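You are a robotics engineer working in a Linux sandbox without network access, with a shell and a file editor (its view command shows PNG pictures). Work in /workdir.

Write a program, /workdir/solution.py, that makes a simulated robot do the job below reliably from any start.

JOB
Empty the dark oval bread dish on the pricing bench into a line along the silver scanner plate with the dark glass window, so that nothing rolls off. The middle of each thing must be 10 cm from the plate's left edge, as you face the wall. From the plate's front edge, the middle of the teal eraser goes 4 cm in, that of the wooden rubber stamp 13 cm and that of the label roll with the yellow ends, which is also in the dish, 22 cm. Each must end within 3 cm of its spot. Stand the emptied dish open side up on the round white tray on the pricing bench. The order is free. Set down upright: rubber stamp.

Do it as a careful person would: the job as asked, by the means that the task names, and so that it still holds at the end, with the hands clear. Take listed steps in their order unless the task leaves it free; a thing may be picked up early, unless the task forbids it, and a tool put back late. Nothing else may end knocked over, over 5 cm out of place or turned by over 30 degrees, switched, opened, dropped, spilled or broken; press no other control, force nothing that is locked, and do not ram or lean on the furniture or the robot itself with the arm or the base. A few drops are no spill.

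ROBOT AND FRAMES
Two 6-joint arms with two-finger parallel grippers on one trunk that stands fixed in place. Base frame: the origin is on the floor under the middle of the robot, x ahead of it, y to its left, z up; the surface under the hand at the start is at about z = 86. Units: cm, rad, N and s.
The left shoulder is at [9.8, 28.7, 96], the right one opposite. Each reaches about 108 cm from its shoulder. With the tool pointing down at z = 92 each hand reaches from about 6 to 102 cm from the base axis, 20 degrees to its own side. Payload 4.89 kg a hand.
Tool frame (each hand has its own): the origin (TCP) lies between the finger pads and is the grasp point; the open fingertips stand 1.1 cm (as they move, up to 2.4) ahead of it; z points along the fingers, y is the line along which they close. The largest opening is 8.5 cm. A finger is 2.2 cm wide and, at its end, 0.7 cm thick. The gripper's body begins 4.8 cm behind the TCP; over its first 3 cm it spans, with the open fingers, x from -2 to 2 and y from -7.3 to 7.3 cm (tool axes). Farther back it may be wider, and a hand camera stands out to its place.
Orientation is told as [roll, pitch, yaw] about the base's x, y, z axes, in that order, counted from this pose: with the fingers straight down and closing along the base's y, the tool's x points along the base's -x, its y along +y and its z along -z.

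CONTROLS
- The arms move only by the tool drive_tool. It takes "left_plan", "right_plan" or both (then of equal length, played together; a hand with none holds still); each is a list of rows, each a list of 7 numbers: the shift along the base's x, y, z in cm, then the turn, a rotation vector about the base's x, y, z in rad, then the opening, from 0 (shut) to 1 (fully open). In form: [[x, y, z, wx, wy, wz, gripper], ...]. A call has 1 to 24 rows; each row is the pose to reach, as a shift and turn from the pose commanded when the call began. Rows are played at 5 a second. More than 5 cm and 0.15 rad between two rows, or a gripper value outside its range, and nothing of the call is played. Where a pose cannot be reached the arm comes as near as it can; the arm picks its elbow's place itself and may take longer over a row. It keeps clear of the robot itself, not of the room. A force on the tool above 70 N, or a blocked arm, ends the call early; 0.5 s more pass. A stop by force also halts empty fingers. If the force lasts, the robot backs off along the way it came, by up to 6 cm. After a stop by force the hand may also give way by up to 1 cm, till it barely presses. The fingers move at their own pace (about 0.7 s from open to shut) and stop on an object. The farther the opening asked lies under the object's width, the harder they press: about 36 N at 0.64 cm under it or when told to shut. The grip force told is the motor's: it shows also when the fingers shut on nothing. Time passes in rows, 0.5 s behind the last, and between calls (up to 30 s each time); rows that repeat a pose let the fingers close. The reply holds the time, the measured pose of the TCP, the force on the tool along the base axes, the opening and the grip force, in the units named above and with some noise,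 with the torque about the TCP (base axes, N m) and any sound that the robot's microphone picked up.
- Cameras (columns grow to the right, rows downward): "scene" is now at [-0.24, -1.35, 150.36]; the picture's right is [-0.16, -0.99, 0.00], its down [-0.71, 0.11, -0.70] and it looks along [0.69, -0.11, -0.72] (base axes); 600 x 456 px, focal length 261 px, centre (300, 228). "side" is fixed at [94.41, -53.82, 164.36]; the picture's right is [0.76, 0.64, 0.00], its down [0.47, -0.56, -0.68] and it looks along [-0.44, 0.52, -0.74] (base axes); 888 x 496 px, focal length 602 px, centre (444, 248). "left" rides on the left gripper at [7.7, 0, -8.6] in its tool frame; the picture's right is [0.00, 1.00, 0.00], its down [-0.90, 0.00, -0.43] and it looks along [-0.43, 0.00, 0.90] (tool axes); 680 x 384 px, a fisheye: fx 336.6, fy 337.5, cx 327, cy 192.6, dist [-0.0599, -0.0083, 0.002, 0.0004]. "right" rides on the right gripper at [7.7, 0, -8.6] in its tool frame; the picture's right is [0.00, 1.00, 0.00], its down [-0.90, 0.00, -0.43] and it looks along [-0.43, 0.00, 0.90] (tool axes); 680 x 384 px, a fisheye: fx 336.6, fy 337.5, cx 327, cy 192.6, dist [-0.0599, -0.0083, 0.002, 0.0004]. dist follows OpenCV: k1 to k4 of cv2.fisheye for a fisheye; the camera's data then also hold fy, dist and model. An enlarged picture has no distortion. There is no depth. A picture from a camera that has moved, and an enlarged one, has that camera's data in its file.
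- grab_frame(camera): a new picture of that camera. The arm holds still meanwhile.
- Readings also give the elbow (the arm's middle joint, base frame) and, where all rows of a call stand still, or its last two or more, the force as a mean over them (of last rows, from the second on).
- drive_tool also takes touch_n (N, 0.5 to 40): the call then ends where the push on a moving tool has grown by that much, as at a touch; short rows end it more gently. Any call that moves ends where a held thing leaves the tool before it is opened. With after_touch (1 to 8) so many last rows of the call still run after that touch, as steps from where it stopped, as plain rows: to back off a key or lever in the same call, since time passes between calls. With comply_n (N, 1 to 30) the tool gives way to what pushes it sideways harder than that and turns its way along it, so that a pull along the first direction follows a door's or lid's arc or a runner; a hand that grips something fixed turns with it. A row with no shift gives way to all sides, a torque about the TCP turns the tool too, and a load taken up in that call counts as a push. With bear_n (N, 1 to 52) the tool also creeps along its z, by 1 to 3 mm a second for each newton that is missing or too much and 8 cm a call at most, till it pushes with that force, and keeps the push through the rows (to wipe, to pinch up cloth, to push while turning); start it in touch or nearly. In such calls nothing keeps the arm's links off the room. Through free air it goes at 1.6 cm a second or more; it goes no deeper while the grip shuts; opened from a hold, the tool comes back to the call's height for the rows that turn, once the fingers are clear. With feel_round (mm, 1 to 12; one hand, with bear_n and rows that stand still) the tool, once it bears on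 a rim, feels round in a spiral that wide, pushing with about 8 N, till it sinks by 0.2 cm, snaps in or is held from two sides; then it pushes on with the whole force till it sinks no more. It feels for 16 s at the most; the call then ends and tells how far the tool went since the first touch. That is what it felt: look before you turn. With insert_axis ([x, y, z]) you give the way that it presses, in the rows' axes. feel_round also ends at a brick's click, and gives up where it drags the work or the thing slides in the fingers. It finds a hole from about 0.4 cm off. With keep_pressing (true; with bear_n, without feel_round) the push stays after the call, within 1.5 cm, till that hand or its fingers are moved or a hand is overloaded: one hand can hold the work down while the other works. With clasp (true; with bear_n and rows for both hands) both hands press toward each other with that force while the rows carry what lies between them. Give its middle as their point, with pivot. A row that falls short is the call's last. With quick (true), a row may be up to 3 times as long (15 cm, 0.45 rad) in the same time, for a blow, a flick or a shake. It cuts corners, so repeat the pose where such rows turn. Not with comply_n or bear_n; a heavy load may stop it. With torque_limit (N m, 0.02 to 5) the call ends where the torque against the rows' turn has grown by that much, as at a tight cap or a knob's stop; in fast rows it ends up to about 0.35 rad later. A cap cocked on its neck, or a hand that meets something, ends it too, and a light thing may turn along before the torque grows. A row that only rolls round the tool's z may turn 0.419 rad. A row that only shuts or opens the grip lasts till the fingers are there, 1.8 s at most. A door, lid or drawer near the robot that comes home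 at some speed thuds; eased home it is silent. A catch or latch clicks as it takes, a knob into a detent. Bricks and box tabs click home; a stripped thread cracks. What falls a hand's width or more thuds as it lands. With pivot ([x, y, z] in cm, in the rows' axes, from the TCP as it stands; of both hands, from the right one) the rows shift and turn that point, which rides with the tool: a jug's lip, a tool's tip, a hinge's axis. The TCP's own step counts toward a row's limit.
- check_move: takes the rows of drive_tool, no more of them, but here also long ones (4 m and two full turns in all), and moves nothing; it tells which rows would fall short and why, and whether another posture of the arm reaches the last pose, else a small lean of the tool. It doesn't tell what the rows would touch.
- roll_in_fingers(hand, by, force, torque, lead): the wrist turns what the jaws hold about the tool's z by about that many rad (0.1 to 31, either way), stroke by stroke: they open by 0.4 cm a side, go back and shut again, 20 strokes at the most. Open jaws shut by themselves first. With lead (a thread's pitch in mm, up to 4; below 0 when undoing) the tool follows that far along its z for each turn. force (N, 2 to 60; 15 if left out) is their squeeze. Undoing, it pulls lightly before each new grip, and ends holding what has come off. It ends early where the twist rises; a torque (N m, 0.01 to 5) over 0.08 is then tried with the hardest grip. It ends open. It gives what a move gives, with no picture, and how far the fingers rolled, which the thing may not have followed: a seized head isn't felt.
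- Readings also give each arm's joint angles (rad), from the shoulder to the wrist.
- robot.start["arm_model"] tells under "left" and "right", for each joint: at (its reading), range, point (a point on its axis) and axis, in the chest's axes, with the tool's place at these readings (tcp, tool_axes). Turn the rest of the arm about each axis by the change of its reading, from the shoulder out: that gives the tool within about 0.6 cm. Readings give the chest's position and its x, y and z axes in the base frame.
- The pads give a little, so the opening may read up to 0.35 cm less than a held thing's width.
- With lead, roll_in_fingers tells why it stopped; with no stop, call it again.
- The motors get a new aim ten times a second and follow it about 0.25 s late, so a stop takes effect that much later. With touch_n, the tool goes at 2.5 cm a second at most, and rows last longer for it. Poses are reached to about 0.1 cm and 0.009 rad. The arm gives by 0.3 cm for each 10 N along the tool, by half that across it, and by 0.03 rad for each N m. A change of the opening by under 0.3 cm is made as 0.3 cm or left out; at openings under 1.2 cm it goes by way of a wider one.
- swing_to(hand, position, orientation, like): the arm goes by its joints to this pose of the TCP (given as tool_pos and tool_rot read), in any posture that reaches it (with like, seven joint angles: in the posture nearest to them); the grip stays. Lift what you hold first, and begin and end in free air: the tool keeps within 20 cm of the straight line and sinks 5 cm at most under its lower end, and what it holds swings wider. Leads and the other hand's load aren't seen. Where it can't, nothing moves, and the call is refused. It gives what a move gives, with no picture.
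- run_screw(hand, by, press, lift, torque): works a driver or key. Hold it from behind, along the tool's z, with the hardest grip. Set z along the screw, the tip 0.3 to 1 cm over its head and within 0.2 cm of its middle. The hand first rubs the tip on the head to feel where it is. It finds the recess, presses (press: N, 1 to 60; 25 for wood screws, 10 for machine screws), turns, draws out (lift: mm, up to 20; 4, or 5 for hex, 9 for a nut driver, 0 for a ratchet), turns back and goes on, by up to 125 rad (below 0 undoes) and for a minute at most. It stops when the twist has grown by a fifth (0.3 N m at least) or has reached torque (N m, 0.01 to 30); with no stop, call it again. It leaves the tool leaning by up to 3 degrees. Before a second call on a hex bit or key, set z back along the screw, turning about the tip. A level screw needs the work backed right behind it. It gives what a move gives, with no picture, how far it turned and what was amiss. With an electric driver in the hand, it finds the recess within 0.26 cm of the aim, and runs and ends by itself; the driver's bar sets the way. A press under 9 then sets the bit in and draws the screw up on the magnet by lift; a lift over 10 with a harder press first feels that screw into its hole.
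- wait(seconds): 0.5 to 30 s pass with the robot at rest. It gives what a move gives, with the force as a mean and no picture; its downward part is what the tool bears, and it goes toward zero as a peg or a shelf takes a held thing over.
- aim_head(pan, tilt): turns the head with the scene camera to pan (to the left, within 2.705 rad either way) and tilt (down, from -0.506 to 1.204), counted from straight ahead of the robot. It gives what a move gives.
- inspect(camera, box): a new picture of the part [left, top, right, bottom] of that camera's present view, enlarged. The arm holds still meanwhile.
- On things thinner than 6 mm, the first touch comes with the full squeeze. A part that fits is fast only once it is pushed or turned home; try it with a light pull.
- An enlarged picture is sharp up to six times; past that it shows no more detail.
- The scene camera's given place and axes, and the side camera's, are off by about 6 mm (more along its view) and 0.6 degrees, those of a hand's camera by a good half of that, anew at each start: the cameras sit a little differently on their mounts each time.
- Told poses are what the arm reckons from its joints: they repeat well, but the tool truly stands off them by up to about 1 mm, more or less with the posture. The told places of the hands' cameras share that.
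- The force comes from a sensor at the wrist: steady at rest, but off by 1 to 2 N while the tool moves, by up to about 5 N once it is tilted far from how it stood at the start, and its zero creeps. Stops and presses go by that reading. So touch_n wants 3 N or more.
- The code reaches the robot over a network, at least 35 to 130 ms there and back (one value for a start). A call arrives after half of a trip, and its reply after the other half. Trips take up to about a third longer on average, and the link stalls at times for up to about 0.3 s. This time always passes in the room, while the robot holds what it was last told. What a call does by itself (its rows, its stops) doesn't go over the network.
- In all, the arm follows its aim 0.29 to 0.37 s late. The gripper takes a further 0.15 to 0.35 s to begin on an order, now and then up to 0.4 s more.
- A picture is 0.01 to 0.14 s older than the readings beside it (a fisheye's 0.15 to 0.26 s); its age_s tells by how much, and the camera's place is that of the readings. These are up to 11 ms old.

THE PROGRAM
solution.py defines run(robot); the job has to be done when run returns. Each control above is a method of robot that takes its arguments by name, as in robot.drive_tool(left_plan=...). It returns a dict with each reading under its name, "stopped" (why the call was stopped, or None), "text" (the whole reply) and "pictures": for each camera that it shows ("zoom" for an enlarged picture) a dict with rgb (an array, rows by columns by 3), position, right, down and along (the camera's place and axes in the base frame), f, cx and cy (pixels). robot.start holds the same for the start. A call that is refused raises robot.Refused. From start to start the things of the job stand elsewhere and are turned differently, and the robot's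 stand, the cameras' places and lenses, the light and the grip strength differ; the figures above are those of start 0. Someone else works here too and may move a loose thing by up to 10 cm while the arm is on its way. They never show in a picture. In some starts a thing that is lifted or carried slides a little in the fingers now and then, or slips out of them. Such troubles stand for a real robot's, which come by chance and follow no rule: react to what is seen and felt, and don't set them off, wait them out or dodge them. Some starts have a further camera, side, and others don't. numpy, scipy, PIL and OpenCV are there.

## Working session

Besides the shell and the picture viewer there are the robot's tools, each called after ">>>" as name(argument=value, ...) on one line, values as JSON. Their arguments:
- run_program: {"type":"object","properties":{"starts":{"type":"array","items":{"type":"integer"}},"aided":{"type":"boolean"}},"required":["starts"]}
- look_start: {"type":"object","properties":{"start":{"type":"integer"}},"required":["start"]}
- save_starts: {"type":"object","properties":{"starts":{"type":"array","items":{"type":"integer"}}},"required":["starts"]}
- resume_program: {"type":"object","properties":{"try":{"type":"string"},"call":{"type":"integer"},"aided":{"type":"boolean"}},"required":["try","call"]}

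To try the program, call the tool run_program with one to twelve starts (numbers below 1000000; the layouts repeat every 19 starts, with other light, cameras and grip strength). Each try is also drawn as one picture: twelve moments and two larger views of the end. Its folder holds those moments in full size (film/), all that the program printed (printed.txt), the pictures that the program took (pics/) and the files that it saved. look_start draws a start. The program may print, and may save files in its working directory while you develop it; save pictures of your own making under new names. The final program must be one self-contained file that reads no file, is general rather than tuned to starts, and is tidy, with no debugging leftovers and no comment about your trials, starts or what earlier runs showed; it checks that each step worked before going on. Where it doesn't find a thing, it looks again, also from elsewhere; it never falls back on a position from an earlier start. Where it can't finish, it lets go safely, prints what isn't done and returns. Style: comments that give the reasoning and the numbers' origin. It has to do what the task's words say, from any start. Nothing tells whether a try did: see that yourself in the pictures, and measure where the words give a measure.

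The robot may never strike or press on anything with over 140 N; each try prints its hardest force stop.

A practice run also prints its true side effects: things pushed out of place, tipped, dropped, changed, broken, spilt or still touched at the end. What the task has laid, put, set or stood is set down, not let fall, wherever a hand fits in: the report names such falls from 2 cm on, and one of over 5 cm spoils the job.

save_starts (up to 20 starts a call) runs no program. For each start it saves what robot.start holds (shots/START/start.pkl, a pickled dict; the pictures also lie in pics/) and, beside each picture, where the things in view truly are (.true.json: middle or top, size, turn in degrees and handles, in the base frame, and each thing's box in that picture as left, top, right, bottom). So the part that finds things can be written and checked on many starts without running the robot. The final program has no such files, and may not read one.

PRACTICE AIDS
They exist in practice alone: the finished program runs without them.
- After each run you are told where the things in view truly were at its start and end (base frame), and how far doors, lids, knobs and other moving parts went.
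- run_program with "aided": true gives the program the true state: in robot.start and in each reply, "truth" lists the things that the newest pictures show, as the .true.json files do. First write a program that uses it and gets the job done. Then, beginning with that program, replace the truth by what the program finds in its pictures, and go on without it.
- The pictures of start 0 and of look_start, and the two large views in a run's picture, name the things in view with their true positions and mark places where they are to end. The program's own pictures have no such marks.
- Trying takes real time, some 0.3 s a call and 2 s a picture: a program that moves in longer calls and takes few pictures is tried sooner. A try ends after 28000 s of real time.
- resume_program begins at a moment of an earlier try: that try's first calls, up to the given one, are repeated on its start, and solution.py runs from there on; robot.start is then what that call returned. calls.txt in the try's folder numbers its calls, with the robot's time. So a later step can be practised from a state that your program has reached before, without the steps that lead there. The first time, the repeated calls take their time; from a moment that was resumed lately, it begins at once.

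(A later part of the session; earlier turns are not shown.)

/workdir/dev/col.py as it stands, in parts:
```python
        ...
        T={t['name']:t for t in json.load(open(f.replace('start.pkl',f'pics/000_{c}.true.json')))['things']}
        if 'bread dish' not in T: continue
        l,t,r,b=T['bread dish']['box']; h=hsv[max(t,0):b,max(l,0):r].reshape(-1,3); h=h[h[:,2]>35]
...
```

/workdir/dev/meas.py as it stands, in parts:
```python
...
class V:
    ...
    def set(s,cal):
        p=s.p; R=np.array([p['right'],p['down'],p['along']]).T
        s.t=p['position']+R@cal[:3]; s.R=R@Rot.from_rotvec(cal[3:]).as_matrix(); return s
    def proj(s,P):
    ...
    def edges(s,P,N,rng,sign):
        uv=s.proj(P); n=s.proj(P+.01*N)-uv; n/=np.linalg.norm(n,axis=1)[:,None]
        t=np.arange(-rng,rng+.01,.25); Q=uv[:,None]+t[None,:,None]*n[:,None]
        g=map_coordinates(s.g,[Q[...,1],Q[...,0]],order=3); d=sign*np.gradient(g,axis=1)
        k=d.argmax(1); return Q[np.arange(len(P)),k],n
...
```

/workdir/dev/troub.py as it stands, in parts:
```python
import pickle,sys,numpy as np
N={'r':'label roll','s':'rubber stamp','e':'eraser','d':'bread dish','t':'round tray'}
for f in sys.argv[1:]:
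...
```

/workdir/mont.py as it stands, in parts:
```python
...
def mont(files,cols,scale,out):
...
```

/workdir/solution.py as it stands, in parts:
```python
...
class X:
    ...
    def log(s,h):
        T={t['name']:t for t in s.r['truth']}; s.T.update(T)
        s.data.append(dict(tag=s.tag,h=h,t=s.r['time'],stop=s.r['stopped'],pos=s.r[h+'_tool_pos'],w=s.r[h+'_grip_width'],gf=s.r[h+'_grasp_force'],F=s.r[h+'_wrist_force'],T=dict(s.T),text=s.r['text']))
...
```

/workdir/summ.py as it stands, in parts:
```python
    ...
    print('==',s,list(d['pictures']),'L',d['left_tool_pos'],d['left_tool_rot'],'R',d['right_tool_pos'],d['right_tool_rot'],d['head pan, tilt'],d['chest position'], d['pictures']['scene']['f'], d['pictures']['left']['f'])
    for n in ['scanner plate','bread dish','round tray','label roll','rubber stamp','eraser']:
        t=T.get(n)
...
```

View /workdir/v/a.png

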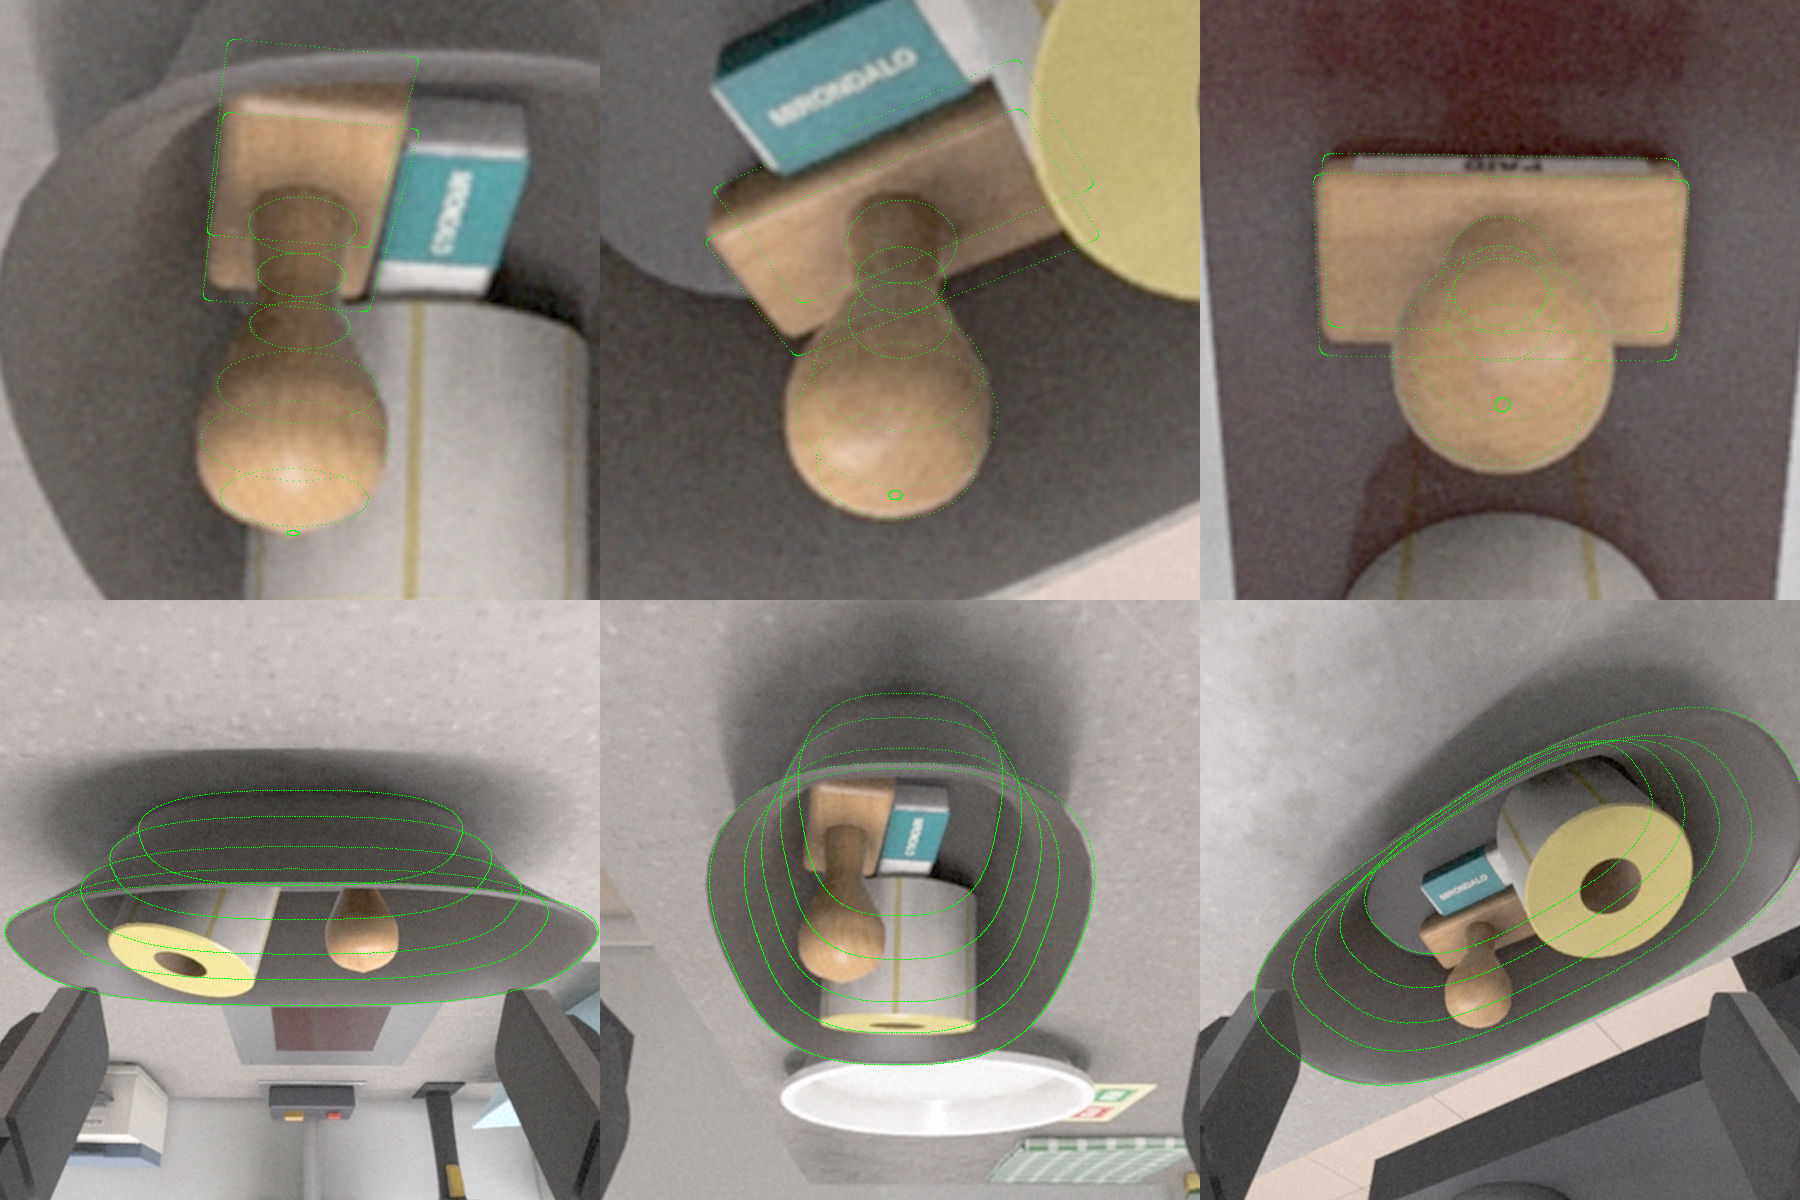

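View /workdir/v/b.png

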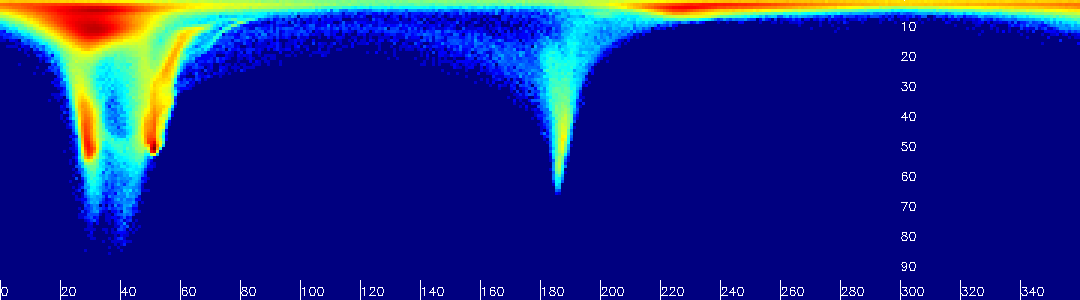

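```bash
cd /workdir; mkdir -p src; cat > src/1_base.py <<'E'
"""Empty the bread dish into a line on the scanner plate and stand the dish on the tray.

The head camera tells roughly where plate, dish and tray are. A hand camera then looks
from several sides, and a shape model of each thing is fitted to those pictures. Grasp
and set-down are chosen together, by clearance and reach. Every step is checked by sight
or feel; whatever was moved, missed or dropped is searched for and taken again.

Units: cm, rad, N. Poses are 4 x 4 matrices in the base frame. The shapes of the things
and of the gripper are their own measures; no place of any thing is assumed.
"""
from collections import namedtuple
from itertools import product

import cv2
import numpy as np
from numpy.linalg import inv, norm
from scipy.ndimage import map_coordinates
from scipy.spatial.transform import Rotation

# From the task: the bench's height, the line's place on the plate, the gripper.
BENCH = 86.0
FROM_LEFT_EDGE = 10.0
FROM_FRONT_EDGE = {"eraser": 4.0, "rubber stamp": 13.0, "label roll": 22.0}
FULL_OPENING = 8.5
FINGERS_DOWN = np.diag([-1.0, 1.0, -1.0])
CAMERA_ON_TOOL = np.array([7.7, 0.0, -8.6])

X, Y, UP = np.eye(3)


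class Stuck(Exception):
    """A step cannot be done, and trying it again would not help."""


# ---------------------------------------------------------------- geometry

def unit(vectors):
    return vectors / np.maximum(norm(vectors, axis=-1, keepdims=True), 1e-9)


def turn(vector):
    return Rotation.from_rotvec(vector).as_matrix()


def turn_vector(axes):
    return Rotation.from_matrix(axes).as_rotvec()


def tilt_vector(direction):
    """The smallest turn that takes the vertical to this direction."""
    return unit(np.cross(UP, direction)) * np.arccos(np.clip(direction[2], -1, 1))


def frame(axes, origin):
    axes, origin = np.asarray(axes, float), np.asarray(origin, float)
    pose = np.zeros(np.broadcast_shapes(axes.shape[:-2], origin.shape[:-1]) + (4, 4))
    pose[..., :3, :3], pose[..., :3, 3], pose[..., 3, 3] = axes, origin, 1
    return pose


def shifted(pose, by):
    return frame(pose[..., :3, :3], pose[..., :3, 3] + by)


def nudged(pose, step):
    """The pose shifted by step[:3] and turned about its own origin by step[3:6]."""
    return frame(turn(step[3:6]) @ pose[:3, :3], pose[:3, 3] + step[:3])


def apply(pose, points):
    return points @ np.swapaxes(pose[..., :3, :3], -1, -2) + pose[..., None, :3, 3]


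def apart(first, second):
    """Level distance between two poses."""
    return norm(first[:2, 3] - second[:2, 3])


def around(count, span=2 * np.pi):
    return np.arange(count) * span / count


def ring(radius, z, count=24):
    angles = around(count)
    return np.column_stack([radius * np.cos(angles), radius * np.sin(angles), np.full(count, z)])


def corners(xs, ys, zs):
    return np.array(list(product(xs, ys, zs)), float)


def along_edges(polygon, spacing):
    polygon = np.asarray(polygon, float)
    return np.vstack([np.linspace(a, b, int(np.ceil(norm(b - a) / spacing)), endpoint=False)
                      for a, b in zip(polygon, np.roll(polygon, -1, axis=0))])


def outward(loop):
    """Level normals of a loop of points that runs anticlockwise."""
    return unit(np.cross(np.roll(loop, -1, axis=0) - np.roll(loop, 1, axis=0), UP))


def box_gap(points, half):
    """Signed distance from a box; with (radius, height) points, from a cylinder."""
    beyond = np.abs(points) - half
    return norm(np.maximum(beyond, 0), axis=-1) + np.minimum(beyond.max(axis=-1), 0)


def radial(points):
    return np.stack([norm(points[..., :2], axis=-1), points[..., 2]], axis=-1)


# ---------------------------------------------------------------- the gripper's shape

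def fingertip(opening):
    """How far the tips stand ahead of the TCP: they swing on links 5.7 cm long,
    which gives the task's 1.1 cm when open and 2.4 cm when shut."""
    return np.sqrt(5.7 ** 2 - (opening / 2 - 0.52) ** 2) - 3.25


def gripper_parts(opening):
    """Surface points of the gripper's convex parts, in the tool frame."""
    face, tip = opening / 2, fingertip(opening)
    pad = [(face, tip), (face + 0.7, tip), (face + 0.7, tip - 3.75), (face, tip - 3.75)]
    back = [(face + 0.7, tip - 0.6), (face + 1.35, tip - 0.8), (face + 1.35, tip - 3.75)]
    links = [(face + 0.2, tip - 3.9), (face + 1.35, tip - 3.75), (face + 3.1, tip - 4.6),
             (6.8, -6.2 - 0.6 * face), (3.7, -9.0), (0.7, -7.5)]
    body = [(1.8, -4.8), (4.2, -8.0), (3.8, -10.0), (-3.8, -10.0), (-4.2, -8.0), (-1.8, -4.8)]

    def prism(polygon, half_width, spacing, side=1):
        return np.array([(x, side * y, z) for y, z in along_edges(polygon, spacing)
                         for x in (-half_width, 0, half_width)])

    return [prism(body, 2.0, 1.5)] + [
        prism(polygon, half_width, spacing, side) for side in (-1, 1)
        for polygon, half_width, spacing in ((pad, 1.1, 1.0), (back, 0.75, 1.0), (links, 1.7, 1.3))]


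def gripper_points(opening):
    """The whole hand: fingers and body, then the camera, the box opposite it and the housing."""
    return np.vstack(gripper_parts(opening) + [
        corners((6.3, 8.2, 10.0), (-1.4, 0, 1.4), (-11.6, -8.2)),
        corners((-5.7, -3.5), (-2.5, 0, 2.5), (-12.0, -8.0)),
        ring(3.9, -10.0, 10), ring(3.9, -14.0, 10)])


# hold: the tool's pose in the thing's frame; width: the thing's between the pads; opening:
# the fingers' on the way in and out; rest: the thing's axes once set down, but for its yaw.
Grasp = namedtuple("Grasp", "hold width opening rest cost")

# Leans of the tool about its closing line. The large ones serve to stand up a fallen
# thing: its quarter turn is shared between the taking and the setting down.
LEANS = (0.0, 0.2, -0.2, 0.35, -0.35, 0.5, -0.5, 0.65, -0.65, 0.8, -0.8, 0.95, -0.95)


def pinch(point, closing, along, width, inset):
    """The tool's pose at which the shut pads meet the point `inset` behind their tips."""
    axes = np.column_stack([np.cross(closing, along), closing, along])
    return frame(axes, point - along * (fingertip(width) - inset))


def round_pinches(top):
    """Closing lines and tool directions all round an axis, coming from its `top` end."""
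    for closing, lean in product(ring(1.0, 0.0), LEANS):
        yield closing, -top * np.cos(lean) - np.cross(closing, top) * np.sin(lean), abs(lean)

E
cat > src/2_things.py <<'E'

# ---------------------------------------------------------------- the things

class Thing:
    """A shape in its own frame, and its pose as last seen (None: not known).

    skin: points on its surface. own_gap: signed distance of points in its frame.
    """
    pose = None

    def gap(self, points):
        """Signed distance of base-frame points; anything over 4 cm counts as 4."""
        local = apply(inv(self.pose), points)
        near = np.all((local > self.skin.min(0) - 4) & (local < self.skin.max(0) + 4), axis=-1)
        gaps = np.full(near.shape, 4.0)
        gaps[near] = np.minimum(self.own_gap(local[near]), 4.0)
        return gaps


class Outlined(Thing):
    """A large thing, known by a level outline between light and dark.

    outline, lighter: its points, and the way to the lighter side. wall: normals of the
    outer wall under them; where that wall faces a camera, the outline has no contrast.
    yaws: the turns that a search must try.
    """


class Plate(Outlined):
    """28 x 20 cm, 0.2 thick, with a dark 15 x 11 cm window in its middle; x runs to the wall."""
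    name = "scanner plate"
    half = np.array([14.0, 10.0])
    floor = 0.2
    yaws = around(60, np.pi) - np.pi / 2

    def __init__(self):
        edge, window = (along_edges([(x, -y, self.floor), (x, y, self.floor),
                                     (-x, y, self.floor), (-x, -y, self.floor)], spacing)
                        for (x, y), spacing in ((self.half, 0.8), ((7.5, 5.5), 0.4)))
        self.outline = np.vstack([edge, window])
        self.lighter = np.vstack([-outward(edge), outward(window)])
        self.wall = np.tile(-UP, (len(self.outline), 1))

    def carries(self, local):
        return np.all(np.abs(local[:2]) < self.half)

    def spot(self, item):
        """Facing the wall, the front edge is at -x and the left edge at +y."""
        return self.pose @ frame(np.eye(3), [FROM_FRONT_EDGE[item.name] - self.half[0],
                                             self.half[1] - FROM_LEFT_EDGE, self.floor])


class Tray(Outlined):
    """25.4 cm across and 3.2 high; its flat floor is 21 cm across."""
    name = "round tray"
    floor = 0.3
    yaws = (0.0,)

    def __init__(self):
        self.outline = ring(12.7, 3.0, 160)
        self.lighter = -outward(self.outline)
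        self.wall = unit(3.0 * outward(self.outline) - 1.9 * UP)
        self.skin = np.vstack([ring(12.7, 3.2), ring(10.8, 0.0)])

    def carries(self, local):
        return norm(local[:2]) < 11.5

    def own_gap(self, points):
        return box_gap(radial(points) - (11.7, 1.6), (1.0, 1.6))


class Dish(Outlined):
    """26.4 x 13.1 cm at the rim and 6.7 high. Every level cut is the same superellipse,
    scaled: `scales` gives the outer wall at `heights`. The wall is 0.3 cm thick."""
    name = "bread dish"
    half = np.array([13.2, 6.55])
    power = 2.7
    heights = (0.0, 2.0, 4.0, 5.4, 6.6)
    scales = (0.636, 0.715, 0.792, 0.872, 1.0)
    floor = 0.4
    yaws = around(45, np.pi)

    def __init__(self):
        rim = ring(1.0, 0.0, 160) * (*self.half, 0)
        rim /= self.scale_at(rim)[:, None]
        self.outline = rim + self.heights[-1] * UP
        self.lighter = outward(rim)
        flare = (1 - self.scales[0]) * np.sum(rim * self.lighter, axis=1, keepdims=True)
        self.wall = unit(self.heights[-1] * self.lighter - flare * UP)
        self.skin = np.vstack([rim[::4] * scale + height * UP
                               for height, scale in zip(self.heights, self.scales)])

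    def scale_at(self, points):
        return np.sum(np.abs(points[..., :2] / self.half) ** self.power, axis=-1) ** (1 / self.power)

    def carries(self, local):
        return self.scale_at(local) < 0.85

    def own_gap(self, points):
        scale = np.maximum(self.scale_at(points), 1e-3)
        height = np.clip(points[:, 2], 0, self.heights[-1])
        share = np.abs(points[:, :2] / self.half) / scale[:, None]
        per_cm = np.maximum(norm(share ** (self.power - 1) / self.half, axis=1), 1 / self.half[0])
        wall, lower = (np.interp(h, self.heights, self.scales) for h in (height, height - 0.5))
        level = (scale - wall) / per_cm + 0.15
        over = points[:, 2] - height
        to_rim = np.hypot((scale - 1) / per_cm + 0.15, points[:, 2] - self.heights[-1])
        slope = (wall - lower) / per_cm / 0.5
        to_wall = np.abs(level - slope * over) / np.hypot(1, slope)
        past_rim = (over > 0) & (level * slope + over > 0)
        return np.where(past_rim, to_rim, np.minimum(to_rim, to_wall)) - 0.15

    def grasps(self):
        """By the wall, halfway along a long side, where the weight has the least lever.
        Over its top 3 cm that wall leans out by 0.46 rad."""
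        for side, facing in product((-1, 1), (-1, 1)):
            along = -np.array([0, side * np.sin(0.46), np.cos(0.46)])
            hold = pinch(np.array([0, side * 5.05, 3.6]), facing * np.cross(X, along), along, 0.4, 0.0)
            yield Grasp(hold, 0.4, 3.2, np.eye(3), 0.0)

    def tilt(self):
        return norm(tilt_vector(self.pose[:3, 2]))


class Item(Thing):
    """A small thing, known by its colour; its frame lies in its middle.

    hues: the colour's range in degrees, after white balance. patches(eye): the convex
    coloured parts that a camera at `eye` sees. blob: the middle of what it sees.
    postures: the orientations from which a fit sets out.
    """
    blob = np.zeros(3)

    def tilt(self):
        return norm(tilt_vector(self.pose[:3, 2]))


class Roll(Item):
    """7 cm across and 6 high, yellow at both ends. It is stood on an end, so it cannot roll."""
    name = "label roll"
    hues = (39, 66)
    blob = 3.0 * UP

    def __init__(self):
        self.skin = np.vstack([ring(3.5, z, 16) for z in (-3.0, -1.0, 1.0, 3.0)])
        self.ends = {side: ring(3.5, 3.0 * side, 40) for side in (-1, 1)}
        self.postures = [turn(yaw * UP) @ turn(tilt * Y)
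                         for tilt, count in ((0, 1), (0.7, 6), (np.pi / 2, 12)) for yaw in around(count)]

    def patches(self, eye):
        return [end for side, end in self.ends.items() if side * eye[2] > 3.2]

    def grasps(self):
        """Across it, as deep as the dish allows. There is little room, so the fingers
        pass it by only 0.45 cm: twice what sight and arm together are off."""
        for side, rest in ((1, np.eye(3)), (-1, turn(np.pi * X))):
            if side * self.pose[2, 2] > -0.5:
                for (closing, along, lean), depth in product(round_pinches(side * UP), (0.6, 0.9, 1.3, 2.0, 2.8)):
                    hold = pinch(side * (3.0 - depth) * UP, closing, along, 7.0, 1.1)
                    yield Grasp(hold, 7.0, 7.9, rest, 0.5 * lean + 0.8 * max(0, 2.0 - depth))

    def tilt(self):
        return min(super().tilt(), np.pi - super().tilt())


class Stamp(Item):
    """A 6.2 x 3.2 cm wooden block on a thin rubber die, with a turned handle; 7.8 cm high."""
    name = "rubber stamp"
    hues = (17, 38)

    def __init__(self):
        def turned(*profile):
            return np.vstack([ring(radius, z, 16) for radius, z in profile])

        self.parts = [corners((-3.05, 3.05), (-1.55, 1.55), (-3.6, -2.35)),
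                      turned((0.9, -2.6), (0.75, 0.2)),
                      turned((0.75, -0.2), (1.35, 1.4), (1.52, 1.9), (1.56, 2.3),
                             (1.46, 2.8), (1.15, 3.3), (0.65, 3.68), (0.05, 3.9))]
        self.skin = np.vstack([corners(np.linspace(-3.1, 3.1, 5), (-1.6, 0, 1.6), (-3.9, -2.35)),
                               self.parts[2][::2]])
        self.postures = [turn(yaw * UP) for yaw in around(4, np.pi)] + [
            turn(yaw * UP) @ turn(tilt * Y) @ turn(spin * UP) for tilt, count in ((0.7, 6), (np.pi / 2, 8))
            for yaw, spin in product(around(count), (0, np.pi / 2))]

    def patches(self, eye):
        return self.parts

    def own_gap(self, points):
        return np.minimum.reduce([box_gap(points + 3.1 * UP, (3.1, 1.6, 0.8)),
                                  box_gap(radial(points), (0.95, 2.4)),
                                  norm(points - 2.25 * UP, axis=-1) - 1.6])

    def grasps(self):
        """By the knob, best in the middle of the pads, which leaves room for sliding either way."""
        for (closing, along, lean), inset in product(round_pinches(UP), (1.6, 1.1, 0.7)):
            hold = pinch(2.25 * UP, closing, along, 3.1, inset)
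            for opening, cost in ((5.0, 0.0), (4.0, 0.4)):
                yield Grasp(hold, 3.1, opening, np.eye(3), cost + 0.5 * lean + 1.6 - inset)


class Eraser(Item):
    """6.2 x 2.2 x 1.2 cm, in a teal sleeve that leaves 2.3 cm of it white at the -x end."""
    name = "eraser"
    hues = (170, 200)
    half = np.array([3.1, 1.1, 0.6])
    blob = 1.15 * X

    def __init__(self):
        self.sleeve = corners((-0.75, 3.05), (-1.12, 1.12), (-0.62, 0.62))
        self.skin = corners(np.linspace(-3.1, 3.1, 5), (-1.1, 1.1), (-0.6, 0.6))
        self.postures = [turn(yaw * UP) @ turn(tilt) for yaw in around(6, np.pi)
                         for tilt in (0 * X, np.pi / 2 * X, 0.8 * Y, -0.8 * Y)]

    def patches(self, eye):
        seen = np.any((eye - self.sleeve)[:, 1:] * self.sleeve[:, 1:] > 0, axis=1)
        return [self.sleeve[seen]] if seen.any() else []

    def own_gap(self, points):
        return box_gap(points, self.half)

    def grasps(self):
        """From whichever long face is up: across it, or by its ends where a wall is beside it.
        The tips go to 0.2 cm from its underside, for the longest hold."""
        upper = 1 + np.argmax(np.abs(self.pose[2, 1:3]))
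        top = np.eye(3)[upper] * np.sign(self.pose[2, upper])
        rest = np.array([X, np.cross(top, X), top])
        for (axis, cost), sign, lean, spare, raised in product(
                ((3 - upper, 0.0), (0, 0.6)), (-1, 1), LEANS, (0.8, 0.4), (0.2, 0.5)):
            closing, width = sign * np.eye(3)[axis], 2 * self.half[axis]
            tips = top * (raised + 1.1 * abs(np.sin(lean)) - self.half[upper])
            hold = pinch(tips, closing, turn(lean * closing) @ -top, width, 0.0)
            yield Grasp(hold, width, width + 2 * spare, rest, cost + 2 * abs(lean) + 0.4 - spare + 2 * raised)

    def tilt(self):
        return np.arccos(min(1.0, np.abs(self.pose[2, 1:3]).max()))

E
python3 - <<'E'
s=open('/workdir/src/2_things.py').read()
s=s.replace('''        return [end for side, end in self.ends.items() if side * eye[2] > 3.2]
''','''        return [end for side, end in self.ends.items() if side * eye[2] > 3.2]

    def own_gap(self, points):
        return box_gap(radial(points), (3.5, 3.0))
''')
open('/workdir/src/2_things.py','w').write(s)
E
cat > src/3_sight.py <<'E'

# ---------------------------------------------------------------- pictures

class View:
    """An undistorted picture with its camera. `mount` corrects the camera's told pose."""

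    def __init__(self, picture, mount):
        self.told = frame(np.column_stack([picture[k] for k in ("right", "down", "along")]), picture["position"])
        self.pose = self.told @ mount
        self.f, self.centre = picture["f"], np.array([picture["cx"], picture["cy"]])
        rgb = cv2.GaussianBlur(np.asarray(picture["rgb"], np.float32), (0, 0), 0.8)
        self.grey = rgb.mean(axis=2)
        # Bench, plate, dish and tray are all grey, so the median tint is the colour cast.
        lit = (self.grey > 40) & (rgb.max(axis=2) < 240)
        if lit.any():
            rgb /= np.median(rgb[lit] / self.grey[lit, None], axis=0)
        self.hsv = cv2.cvtColor(rgb, cv2.COLOR_RGB2HSV)
        self.clear = np.pad(np.ones(np.array(self.grey.shape) - 6, np.uint8), 3)

    @property
    def eye(self):
        return self.pose[:3, 3]

    def local(self, points):
        return (points - self.eye) @ self.pose[:3, :3]

    def project(self, points):
        local = self.local(points)
        return local[..., :2] / np.maximum(local[..., 2:], 0.3) * self.f + self.centre

    def pixels_per_cm(self, points):
        return self.f / np.maximum(self.local(points)[..., 2], 0.3)

    def ray(self, pixel):
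        return unit(self.pose[:3, :3] @ np.append((pixel - self.centre) / self.f, 1.0))

    def on_level(self, pixel, z):
        ray = self.ray(pixel)
        return self.eye + ray * (z - self.eye[2]) / min(ray[2], -1e-3)

    def draw(self, parts):
        """The pixels that these convex parts cover."""
        mask = np.zeros(self.grey.shape, np.uint8)
        for points in parts:
            cv2.fillConvexPoly(mask, cv2.convexHull(np.rint(self.project(points)).astype(np.int32)), 1)
        return mask

    def hide(self, parts, border):
        self.clear &= 1 - cv2.dilate(self.draw(parts), np.ones((2 * border + 1,) * 2, np.uint8))

    def shows(self, points):
        return sample(self.clear, self.project(points), order=0) > 0

    def tinted(self, hues):
        """Pixels of a hue. The things' saturation is about 0.45, that of the greys under 0.2.
        Cutting at half the nearby colour's strength keeps blur from swelling a patch."""
        hue, saturation, value = cv2.split(self.hsv)
        strength = saturation * value * ((hue > hues[0]) & (hue < hues[1]) & (saturation > 0.23))
        mask = (strength > 9) & (strength > 0.5 * cv2.dilate(strength, np.ones((5, 5), np.uint8)))
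        return cv2.morphologyEx(mask.astype(np.uint8), cv2.MORPH_CLOSE, np.ones((3, 3), np.uint8))

    def mask(self, item, thinnest=7):
        """The item's colour, holes filled, without specks and the roll's thin stripes."""
        mask = self.tinted(item.hues)
        if isinstance(item, Stamp):
            # The roll's card core has the colour of wood.
            mask &= 1 - cv2.dilate(self.mask(Roll, thinnest), np.ones((5, 5), np.uint8))
        for _ in range(2):
            cv2.drawContours(mask, contours(mask), -1, 1, cv2.FILLED)
            mask = cv2.morphologyEx(mask, cv2.MORPH_OPEN, cv2.getStructuringElement(cv2.MORPH_ELLIPSE, (thinnest,) * 2))
        return mask

    def blobs(self, mask):
        """Where patches of a thing's size (1.5 to 60 square cm) would lie on the bench."""
        _, _, stats, middles = cv2.connectedComponentsWithStats(mask & self.clear)
        places = [self.on_level(middle, BENCH + 3.5) for middle in middles[1:]]
        return [place for place, area in zip(places, stats[1:, cv2.CC_STAT_AREA])
                if 1.5 < area / self.pixels_per_cm(place) ** 2 < 60]


def sample(image, pixels, order=1):
    return map_coordinates(image, [pixels[..., 1], pixels[..., 0]], order=order, mode="nearest")


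def contours(mask):
    return cv2.findContours(mask, cv2.RETR_EXTERNAL, cv2.CHAIN_APPROX_NONE)[0]


# ---------------------------------------------------------------- fitting shapes

# How far a fit may stray from its first guess: three shifts, three turns.
LEVEL = np.array([5.0, 5.0, 1e-4, 1e-5, 1e-5, 0.5])
FREE = np.array([5.0, 5.0, 5.0, 1.0, 1.0, 1.0])
# The task's figure for the hand cameras' mounts: a good 3 mm and 0.3 degrees.
MOUNT_PLAY = np.array([0.35, 0.35, 0.5, 0.006, 0.006, 0.006])


def edge_terms(view, pose, points, normals, pixels):
    """How far (cm) seen edge pixels lie off the model's points, along the picture normals,
    and how that changes with a step of the thing (6 columns) and of the camera (6 more)."""
    local = view.local(points)
    across = np.column_stack([normals, -np.sum(normals * local[:, :2], axis=1) / local[:, 2]])
    misses = np.sum((pixels - view.project(points)) * normals, axis=1) / view.pixels_per_cm(points)
    in_base = across @ view.pose[:3, :3].T
    return misses, np.hstack([in_base, np.cross(points - pose[:3, 3], in_base), -across, -np.cross(local, across)])


def best_step(misses, slopes, weights, strayed, play):
    """One Gauss-Newton step. Neighbouring edge pixels err together, so each counts as
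    a poor measurement (0.15 cm) against the first guess."""
    weighted = slopes * weights[:, None] / 0.15 ** 2
    return np.linalg.solve(weighted.T @ slopes + np.diag(play ** -2.0), weighted.T @ misses - strayed / play ** 2)


def outline_edges(view, thing, pose, within):
    """For the outline's visible points: the steepest rise to the lighter side within so many cm."""
    points = apply(pose, thing.outline)
    seen = view.shows(points) & (np.sum((view.eye - points) * (thing.wall @ pose[:3, :3].T), axis=1) < 0)
    points = points[seen]
    pixels = view.project(points)
    lighter = thing.lighter[seen] @ pose[:3, :3].T
    tangents = unit(view.project(points + 0.01 * np.cross(pose[:3, 2], lighter)) - pixels)
    normals = tangents[:, ::-1] * (-1, 1)
    steps = np.linspace(-1, 1, 41)
    offsets = np.maximum(within * view.pixels_per_cm(points), 2.5)[:, None] * steps
    probes = pixels[:, None] + offsets[..., None] * normals[:, None]
    light, dark = (sample(view.grey, probes + side * normals[:, None]) for side in (1.5, -1.5))
    best = np.arange(len(points)), np.argmax((light - dark) * (1 - 0.3 * steps ** 2), axis=1)
    # The bench's speckle and the cameras' grain stay under a step of 8 per cent.
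    return points, normals, probes[best], light[best] > 1.08 * dark[best] + 1


def fit_outline(views, thing, pose, play=LEVEL, calibrate=False):
    """Fit a large thing's pose, and if asked the camera's mount too.

    Returns the pose, the share of the outline that lies on edges in the worst view, and the mount.
    """
    mount = inv(views[0].told) @ views[0].pose
    play = np.concatenate([play, MOUNT_PLAY if calibrate else np.full(6, 1e-7)])
    strayed = np.zeros(12)
    for within in (1.2, 1.2, 0.8, 0.8, 0.5, 0.5, 0.3, 0.3, 0.3):
        terms, shares = [], []
        for view in views:
            points, normals, pixels, strong = outline_edges(view, thing, pose, within)
            if len(points) > 0.2 * len(thing.outline):
                misses, slopes = edge_terms(view, pose, points, normals, pixels)
                fine = np.maximum(0.15, 1.0 / view.pixels_per_cm(points))
                terms.append((misses, slopes, strong / (1 + (misses / np.maximum(within / 3, fine / 2)) ** 2)))
                shares.append(np.mean(strong & (np.abs(misses) < fine)))
        if not terms:
            return pose, 0.0, mount
        step = best_step(*map(np.concatenate, zip(*terms)), strayed, play)
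        strayed += step
        pose = nudged(pose, step)
        if calibrate:
            mount = mount @ frame(turn(step[9:]), step[6:9])
            for view in views:
                view.pose = view.told @ mount
    return pose, min(shares), mount


def search_outline(view, thing, middle, radius):
    """Slide the outline over the picture, redrawn as seen from above, and fit the best
    few matches. Returns the best pose and its share of edges."""
    cell, half = 0.35, 52  # cm a pixel; the largest outline, the plate's, fits into 52 of them
    steps = np.arange(-int(radius / cell) - half, int(radius / cell) + half + 1) * cell
    grid = np.stack(np.meshgrid(middle[0] + steps, middle[1] + steps, BENCH + thing.outline[0, 2]), axis=-1)[:, :, 0]
    shown = view.shows(grid).astype(np.float32)
    level = np.log(cv2.GaussianBlur(sample(view.grey, view.project(grid)), (0, 0), 1.0) + 5)
    rise_y, rise_x = np.gradient(level)
    # Strong edges all count alike, so that neither light nor glare decides.
    damping = shown / (np.hypot(rise_x, rise_y) + 0.03)
    scores = []
    for yaw in thing.yaws:
        axes = turn(yaw * UP)
        columns, rows = np.rint((thing.outline @ axes.T)[:, :2] / cell).astype(int).T + half
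        kernels = np.zeros((2 * half + 1, 2 * half + 1, 3), np.float32)
        np.add.at(kernels, (rows, columns), (thing.lighter @ axes.T + UP) / len(rows))
        along_x, along_y, share = (cv2.filter2D(image, -1, kernel)[half:-half, half:-half] for image, kernel
                                   in zip((rise_x * damping, rise_y * damping, shown), cv2.split(kernels)))
        scores.append((along_x + along_y) / np.maximum(share, 0.5))
    best, which = np.max(scores, axis=0), np.argmax(scores, axis=0)
    fits = []
    for _ in range(3):
        row, column = np.unravel_index(np.argmax(best), best.shape)
        guess = frame(turn(thing.yaws[which[row, column]] * UP), [*grid[row + half, column + half, :2], BENCH])
        pose, share, _ = fit_outline([view], thing, guess)
        fits.append((share + best[row, column], pose, share))
        best[max(row - 8, 0):row + 9, max(column - 8, 0):column + 9] = -1
    return max(fits, key=lambda fit: fit[0])[1:]


def border_pixels(view, mask, middle, radius):
    """At most 120 border pixels of the colour within `radius` cm of a point, away from the fingers."""
    pixels = np.vstack([np.zeros((0, 2))] + [contour[:, 0] for contour in contours(mask)])
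    near = norm(pixels - view.project(middle), axis=1) < radius * view.pixels_per_cm(middle)
    pixels = pixels[near & (sample(view.clear, pixels, order=0) > 0)]
    return pixels[::1 + len(pixels) // 120]


def patches_in_base(view, item, pose):
    return [apply(pose, patch) for patch in item.patches((view.eye - pose[:3, 3]) @ pose[:3, :3])]


def silhouette_terms(view, item, pose, pixels):
    """Pair each border pixel with the nearest side of the model's silhouette (outside is positive)."""
    gaps = np.full(len(pixels), np.inf)
    points, normals = np.zeros((len(pixels), 3)), np.zeros((len(pixels), 2))
    for patch in patches_in_base(view, item, pose):
        drawn = view.project(patch)
        order = cv2.convexHull(drawn.astype(np.float32), returnPoints=False)[:, 0]
        after = np.roll(order, -1)
        sides = drawn[after] - drawn[order]
        out = unit(sides[:, ::-1] * (1, -1))
        beyond = pixels @ out.T - np.sum(drawn[order] * out, axis=1)
        side, gap = beyond.argmax(axis=1), beyond.max(axis=1)
        share = np.sum((pixels - drawn[order[side]]) * sides[side], axis=1) / (np.sum(sides[side] ** 2, axis=1) + 1e-9)
        nearest = patch[order[side]] + np.clip(share, 0, 1)[:, None] * (patch[after[side]] - patch[order[side]])
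        closer = gap < gaps
        gaps[closer], points[closer], normals[closer] = gap[closer], nearest[closer], out[side[closer]]
    if np.isinf(gaps).any():
        # Colour where the model shows none: a clear miss that no small step mends.
        return np.ones(len(pixels)), np.zeros((len(pixels), 12))
    # A border pixel's middle lies half a pixel inside the true border.
    return edge_terms(view, pose, points, normals, pixels + 0.5 * normals)


def fit_item(sightings, item, pose, play, scales):
    """Fit a small thing's pose to (view, border pixels) pairs; returns a score up to 1 and the pose.

    Colour outside the model always tells against it. A border inside may be where
    something else hides the thing, so it is given up sooner.
    """
    strayed = np.zeros(6)
    for scale in scales:
        misses, slopes = map(np.concatenate, zip(*[silhouette_terms(view, item, pose, pixels)
                                                   for view, pixels in sightings]))
        weights = 1 / (1 + (misses / np.where(misses > 0, 1.5 * scale, scale)) ** 2) ** 2
        step = best_step(misses, slopes[:, :6], weights, strayed, play)
        strayed += step
        pose = nudged(pose, step)
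    return np.mean(np.exp(-(misses / 0.15) ** 2)) - np.mean(misses > 0.3), pose


# The misses (cm) that still pull on a fit, from round to round.
ROUGH = (3.0, 2.0, 1.5, 1.0, 0.7, 0.5, 0.4)
FINE = (0.7, 0.5, 0.4, 0.3, 0.3, 0.2, 0.2, 0.2, 0.15, 0.15, 0.15, 0.15)


def coloured_share(view, mask, item, pose):
    drawn = view.draw(patches_in_base(view, item, pose)) & view.clear
    return np.sum(drawn & mask) / (np.sum(drawn) + 100)


def search_item(views, item, middle, radius):
    """The item's pose, whichever way it lies, within `radius` of a point; None if nothing fits."""
    masks = [view.mask(item) for view in views]
    tried, fits = [], []
    for place in (place for view, mask in zip(views, masks) for place in view.blobs(mask)):
        if norm(place[:2] - middle[:2]) > radius:
            continue
        for reach in (7.5, 6.0):
            sightings = [(view, border_pixels(view, mask, place, reach)) for view, mask in zip(views, masks)]
            sightings = [sighting for sighting in sightings if len(sighting[1]) >= 25]
            # The point nearest to all rays; with only one, it stays at its guessed height.
            across = [np.eye(3) - np.outer(*[view.ray(pixels.mean(axis=0))] * 2) for view, pixels in sightings]
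            place = np.linalg.solve(sum(across) + 0.01 * np.eye(3),
                                    sum(a @ view.eye for a, (view, _) in zip(across, sightings)) + 0.01 * place)
        if len(sightings) < 2 or any(norm(place - other) < 1.5 for other in tried):
            continue
        tried.append(place)
        rough = [fit_item(sightings, item, frame(axes, place - axes @ item.blob), FREE, ROUGH)
                 for axes in item.postures]
        for _, pose in sorted(rough, key=lambda fit: -fit[0])[:5]:
            score, pose = fit_item(sightings, item, pose, FREE, FINE)
            foot = apply(pose, item.skin)[:, 2].min() - BENCH
            shown = max(coloured_share(view, mask, item, pose) for view, mask in zip(views, masks))
            if score > 0.4 and shown > 0.55 and -1.0 < foot < 5.0:
                fits.append((score, pose))
    if not fits:
        return None
    pose = max(fits, key=lambda fit: fit[0])[1]
    return white_end_found(views, item, pose) if isinstance(item, Eraser) else pose


def white_end_found(views, eraser, pose):
    """The sleeve looks the same either way round: take the way that puts the bare end
    where the picture is light, and unlike what lies beside it."""
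    def evidence(pose):
        bare, left, right = (apply(pose, corners((-2.7, -2.3, -1.9, -1.5), ys, (0.0,)))
                             for ys in ((-0.4, 0.0, 0.4), (-1.9,), (1.9,)))
        total = 0.0
        for view in views:
            if view.shows(bare).all():
                end, *beside = (np.log(np.median(sample(view.grey, view.project(points))) + 5)
                                for points in (bare, left, right))
                total += end - np.log(np.median(view.grey)) + np.abs(end - np.array(beside)).min()
        return total

    return max(pose, pose @ frame(turn(np.pi * UP), 2 * eraser.blob), key=evidence)


def track_item(view, item, pose, play):
    """The item's pose near an expected one, from one picture; None if it is not there."""
    mask = view.mask(item)
    pixels = border_pixels(view, mask, pose[:3, 3], 6.5)
    if len(pixels) < 25:
        return None
    score, pose = max((fit_item([(view, pixels)], item, pose, play, scales) for scales in (FINE, ROUGH + FINE)),
                      key=lambda fit: fit[0])
    return pose if score > 0.35 and coloured_share(view, mask, item, pose) > 0.4 else None

E
cat > dev/t1.py <<'E'
import sys,pickle,time,glob,json; sys.path.insert(0,'/workdir')
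exec(''.join(open(f).read() for f in sorted(glob.glob('/workdir/src/[123]*.py'))))
np.set_printoptions(precision=2,suppress=True,linewidth=160)
yaw=lambda p:round(float(np.degrees(np.arctan2(p[1,0],p[0,0]))),1)
if __name__=='__main__':
  D=pickle.load(open('runs/004_start1/data.pkl','rb')); E=pickle.load(open('runs/005_start1/data.pkl','rb'))
  def mk(d,mount=np.eye(4),b=16):
    v=View(d['pic'],mount); r=d['read']; h=d['cam']
    v.tool=frame(Rotation.from_euler('xyz',r[h+'_tool_rot']).as_matrix()@FINGERS_DOWN,r[h+'_tool_pos'])
    v.hide([apply(v.tool,p) for p in gripper_parts(r[h+'_grip_width'])],b); return v
  for th,idx,c in ((Tray(),(15,16),(52,-25)),(Dish(),(5,7,10),(49,12)),(Plate(),(0,2,3),(81,15))):
    t=time.time(); vs=[mk(D[i]) for i in idx]; p,s=search_outline(vs[0],th,np.array(c)+3,15); print(th.name,p[:3,3],yaw(p),s,time.time()-t)
    p,s,m=fit_outline(vs,th,p,calibrate=True); print('  ',p[:3,3],yaw(p),s,m[:3,3],np.degrees(turn_vector(m[:3,:3])),time.time()-t)
  for idx in ((5,7,10),(6,8,11),(6,7,10)):
    vs=[mk(D[i],m,6) for i in idx]
    for it in (Roll(),Stamp(),Eraser()):
        t=time.time(); it.pose=p=search_item(vs,it,np.array([49,12,89]),20)
        print(it.name,None if p is None else (p[:3,3],yaw(p),np.degrees(it.tilt()).round(1),p[:3,2]),round(time.time()-t,1))
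  from mont import mont
  ims=[]
  for d in [D[5],D[7],D[10],E[0],E[1],E[4],E[9],E[11]]:
    v=mk(d,m,6); im=d['pic']['rgb'][...,::-1].copy(); im[v.clear==0]//=2; im[v.clear==0,0]+=60
    for it,c in ((Roll(),(0,0,255)),(Stamp(),(0,255,0)),(Eraser(),(255,0,255))): cv2.drawContours(im,contours(v.mask(it)),-1,c,1)
    ims.append(im)
  mont(ims,4,.68,'v/a.png')
E
python3 dev/t1.py
```

```text
round tray [ 51.49 -24.56  86.  ] -0.0 0.4557823129251701 0.19036197662353516
   [ 52.15 -24.55  86.  ] 0.0 1.0 [-0.03  0.01  0.79] [-0.39 -0.05  0.12] 0.20735573768615723
bread dish [48.68 12.31 86.  ] 90.2 1.0 0.5101490020751953
   [48.99 12.04 86.  ] 90.2 1.0 [-0.17  0.19 -0.02] [-0.24 -0.2  -0.03] 0.5349373817443848
scanner plate [80.76 15.4  86.  ] -0.0 0.996031746031746 0.6117854118347168
   [81.07 15.08 86.  ] -0.1 0.974025974025974 [-0.14  0.29 -0.09] [-0.09 -0.28 -0.01] 0.6457710266113281
label roll (array([49.03,  7.1 , 90.15]), 110.2, np.float64(11.5), array([-0.02, -0.2 ,  0.98])) 0.1
rubber stamp (array([46.89, 14.73, 90.55]), 81.7, np.float64(0.6), array([ 0.01, -0.  ,  1.  ])) 0.4
eraser (array([49.47, 12.65, 86.9 ]), 83.0, np.float64(1.0), array([-0.01, -0.01,  1.  ])) 0.2
label roll (array([49.  ,  7.11, 90.11]), 172.8, np.float64(11.4), array([-0.02, -0.2 ,  0.98])) 0.1
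rubber stamp (array([46.99, 14.74, 90.52]), 81.8, np.float64(1.5), array([-0.02,  0.01,  1.  ])) 0.4
eraser (array([49.36, 12.72, 87.3 ]), 84.2, np.float64(35.0), array([-0.57,  0.09,  0.82])) 0.2
label roll (array([49.03,  7.11, 90.11]), 118.9, np.float64(11.6), array([-0.03, -0.2 ,  0.98])) 0.1
rubber stamp (array([46.91, 14.74, 90.54]), 82.2, np.float64(0.3), array([-0.,  0.,  1.])) 0.4
eraser (array([49.5 , 12.67, 86.84]), 83.5, np.float64(2.2), array([-0.01, -0.04,  1.  ])) 0.2
```

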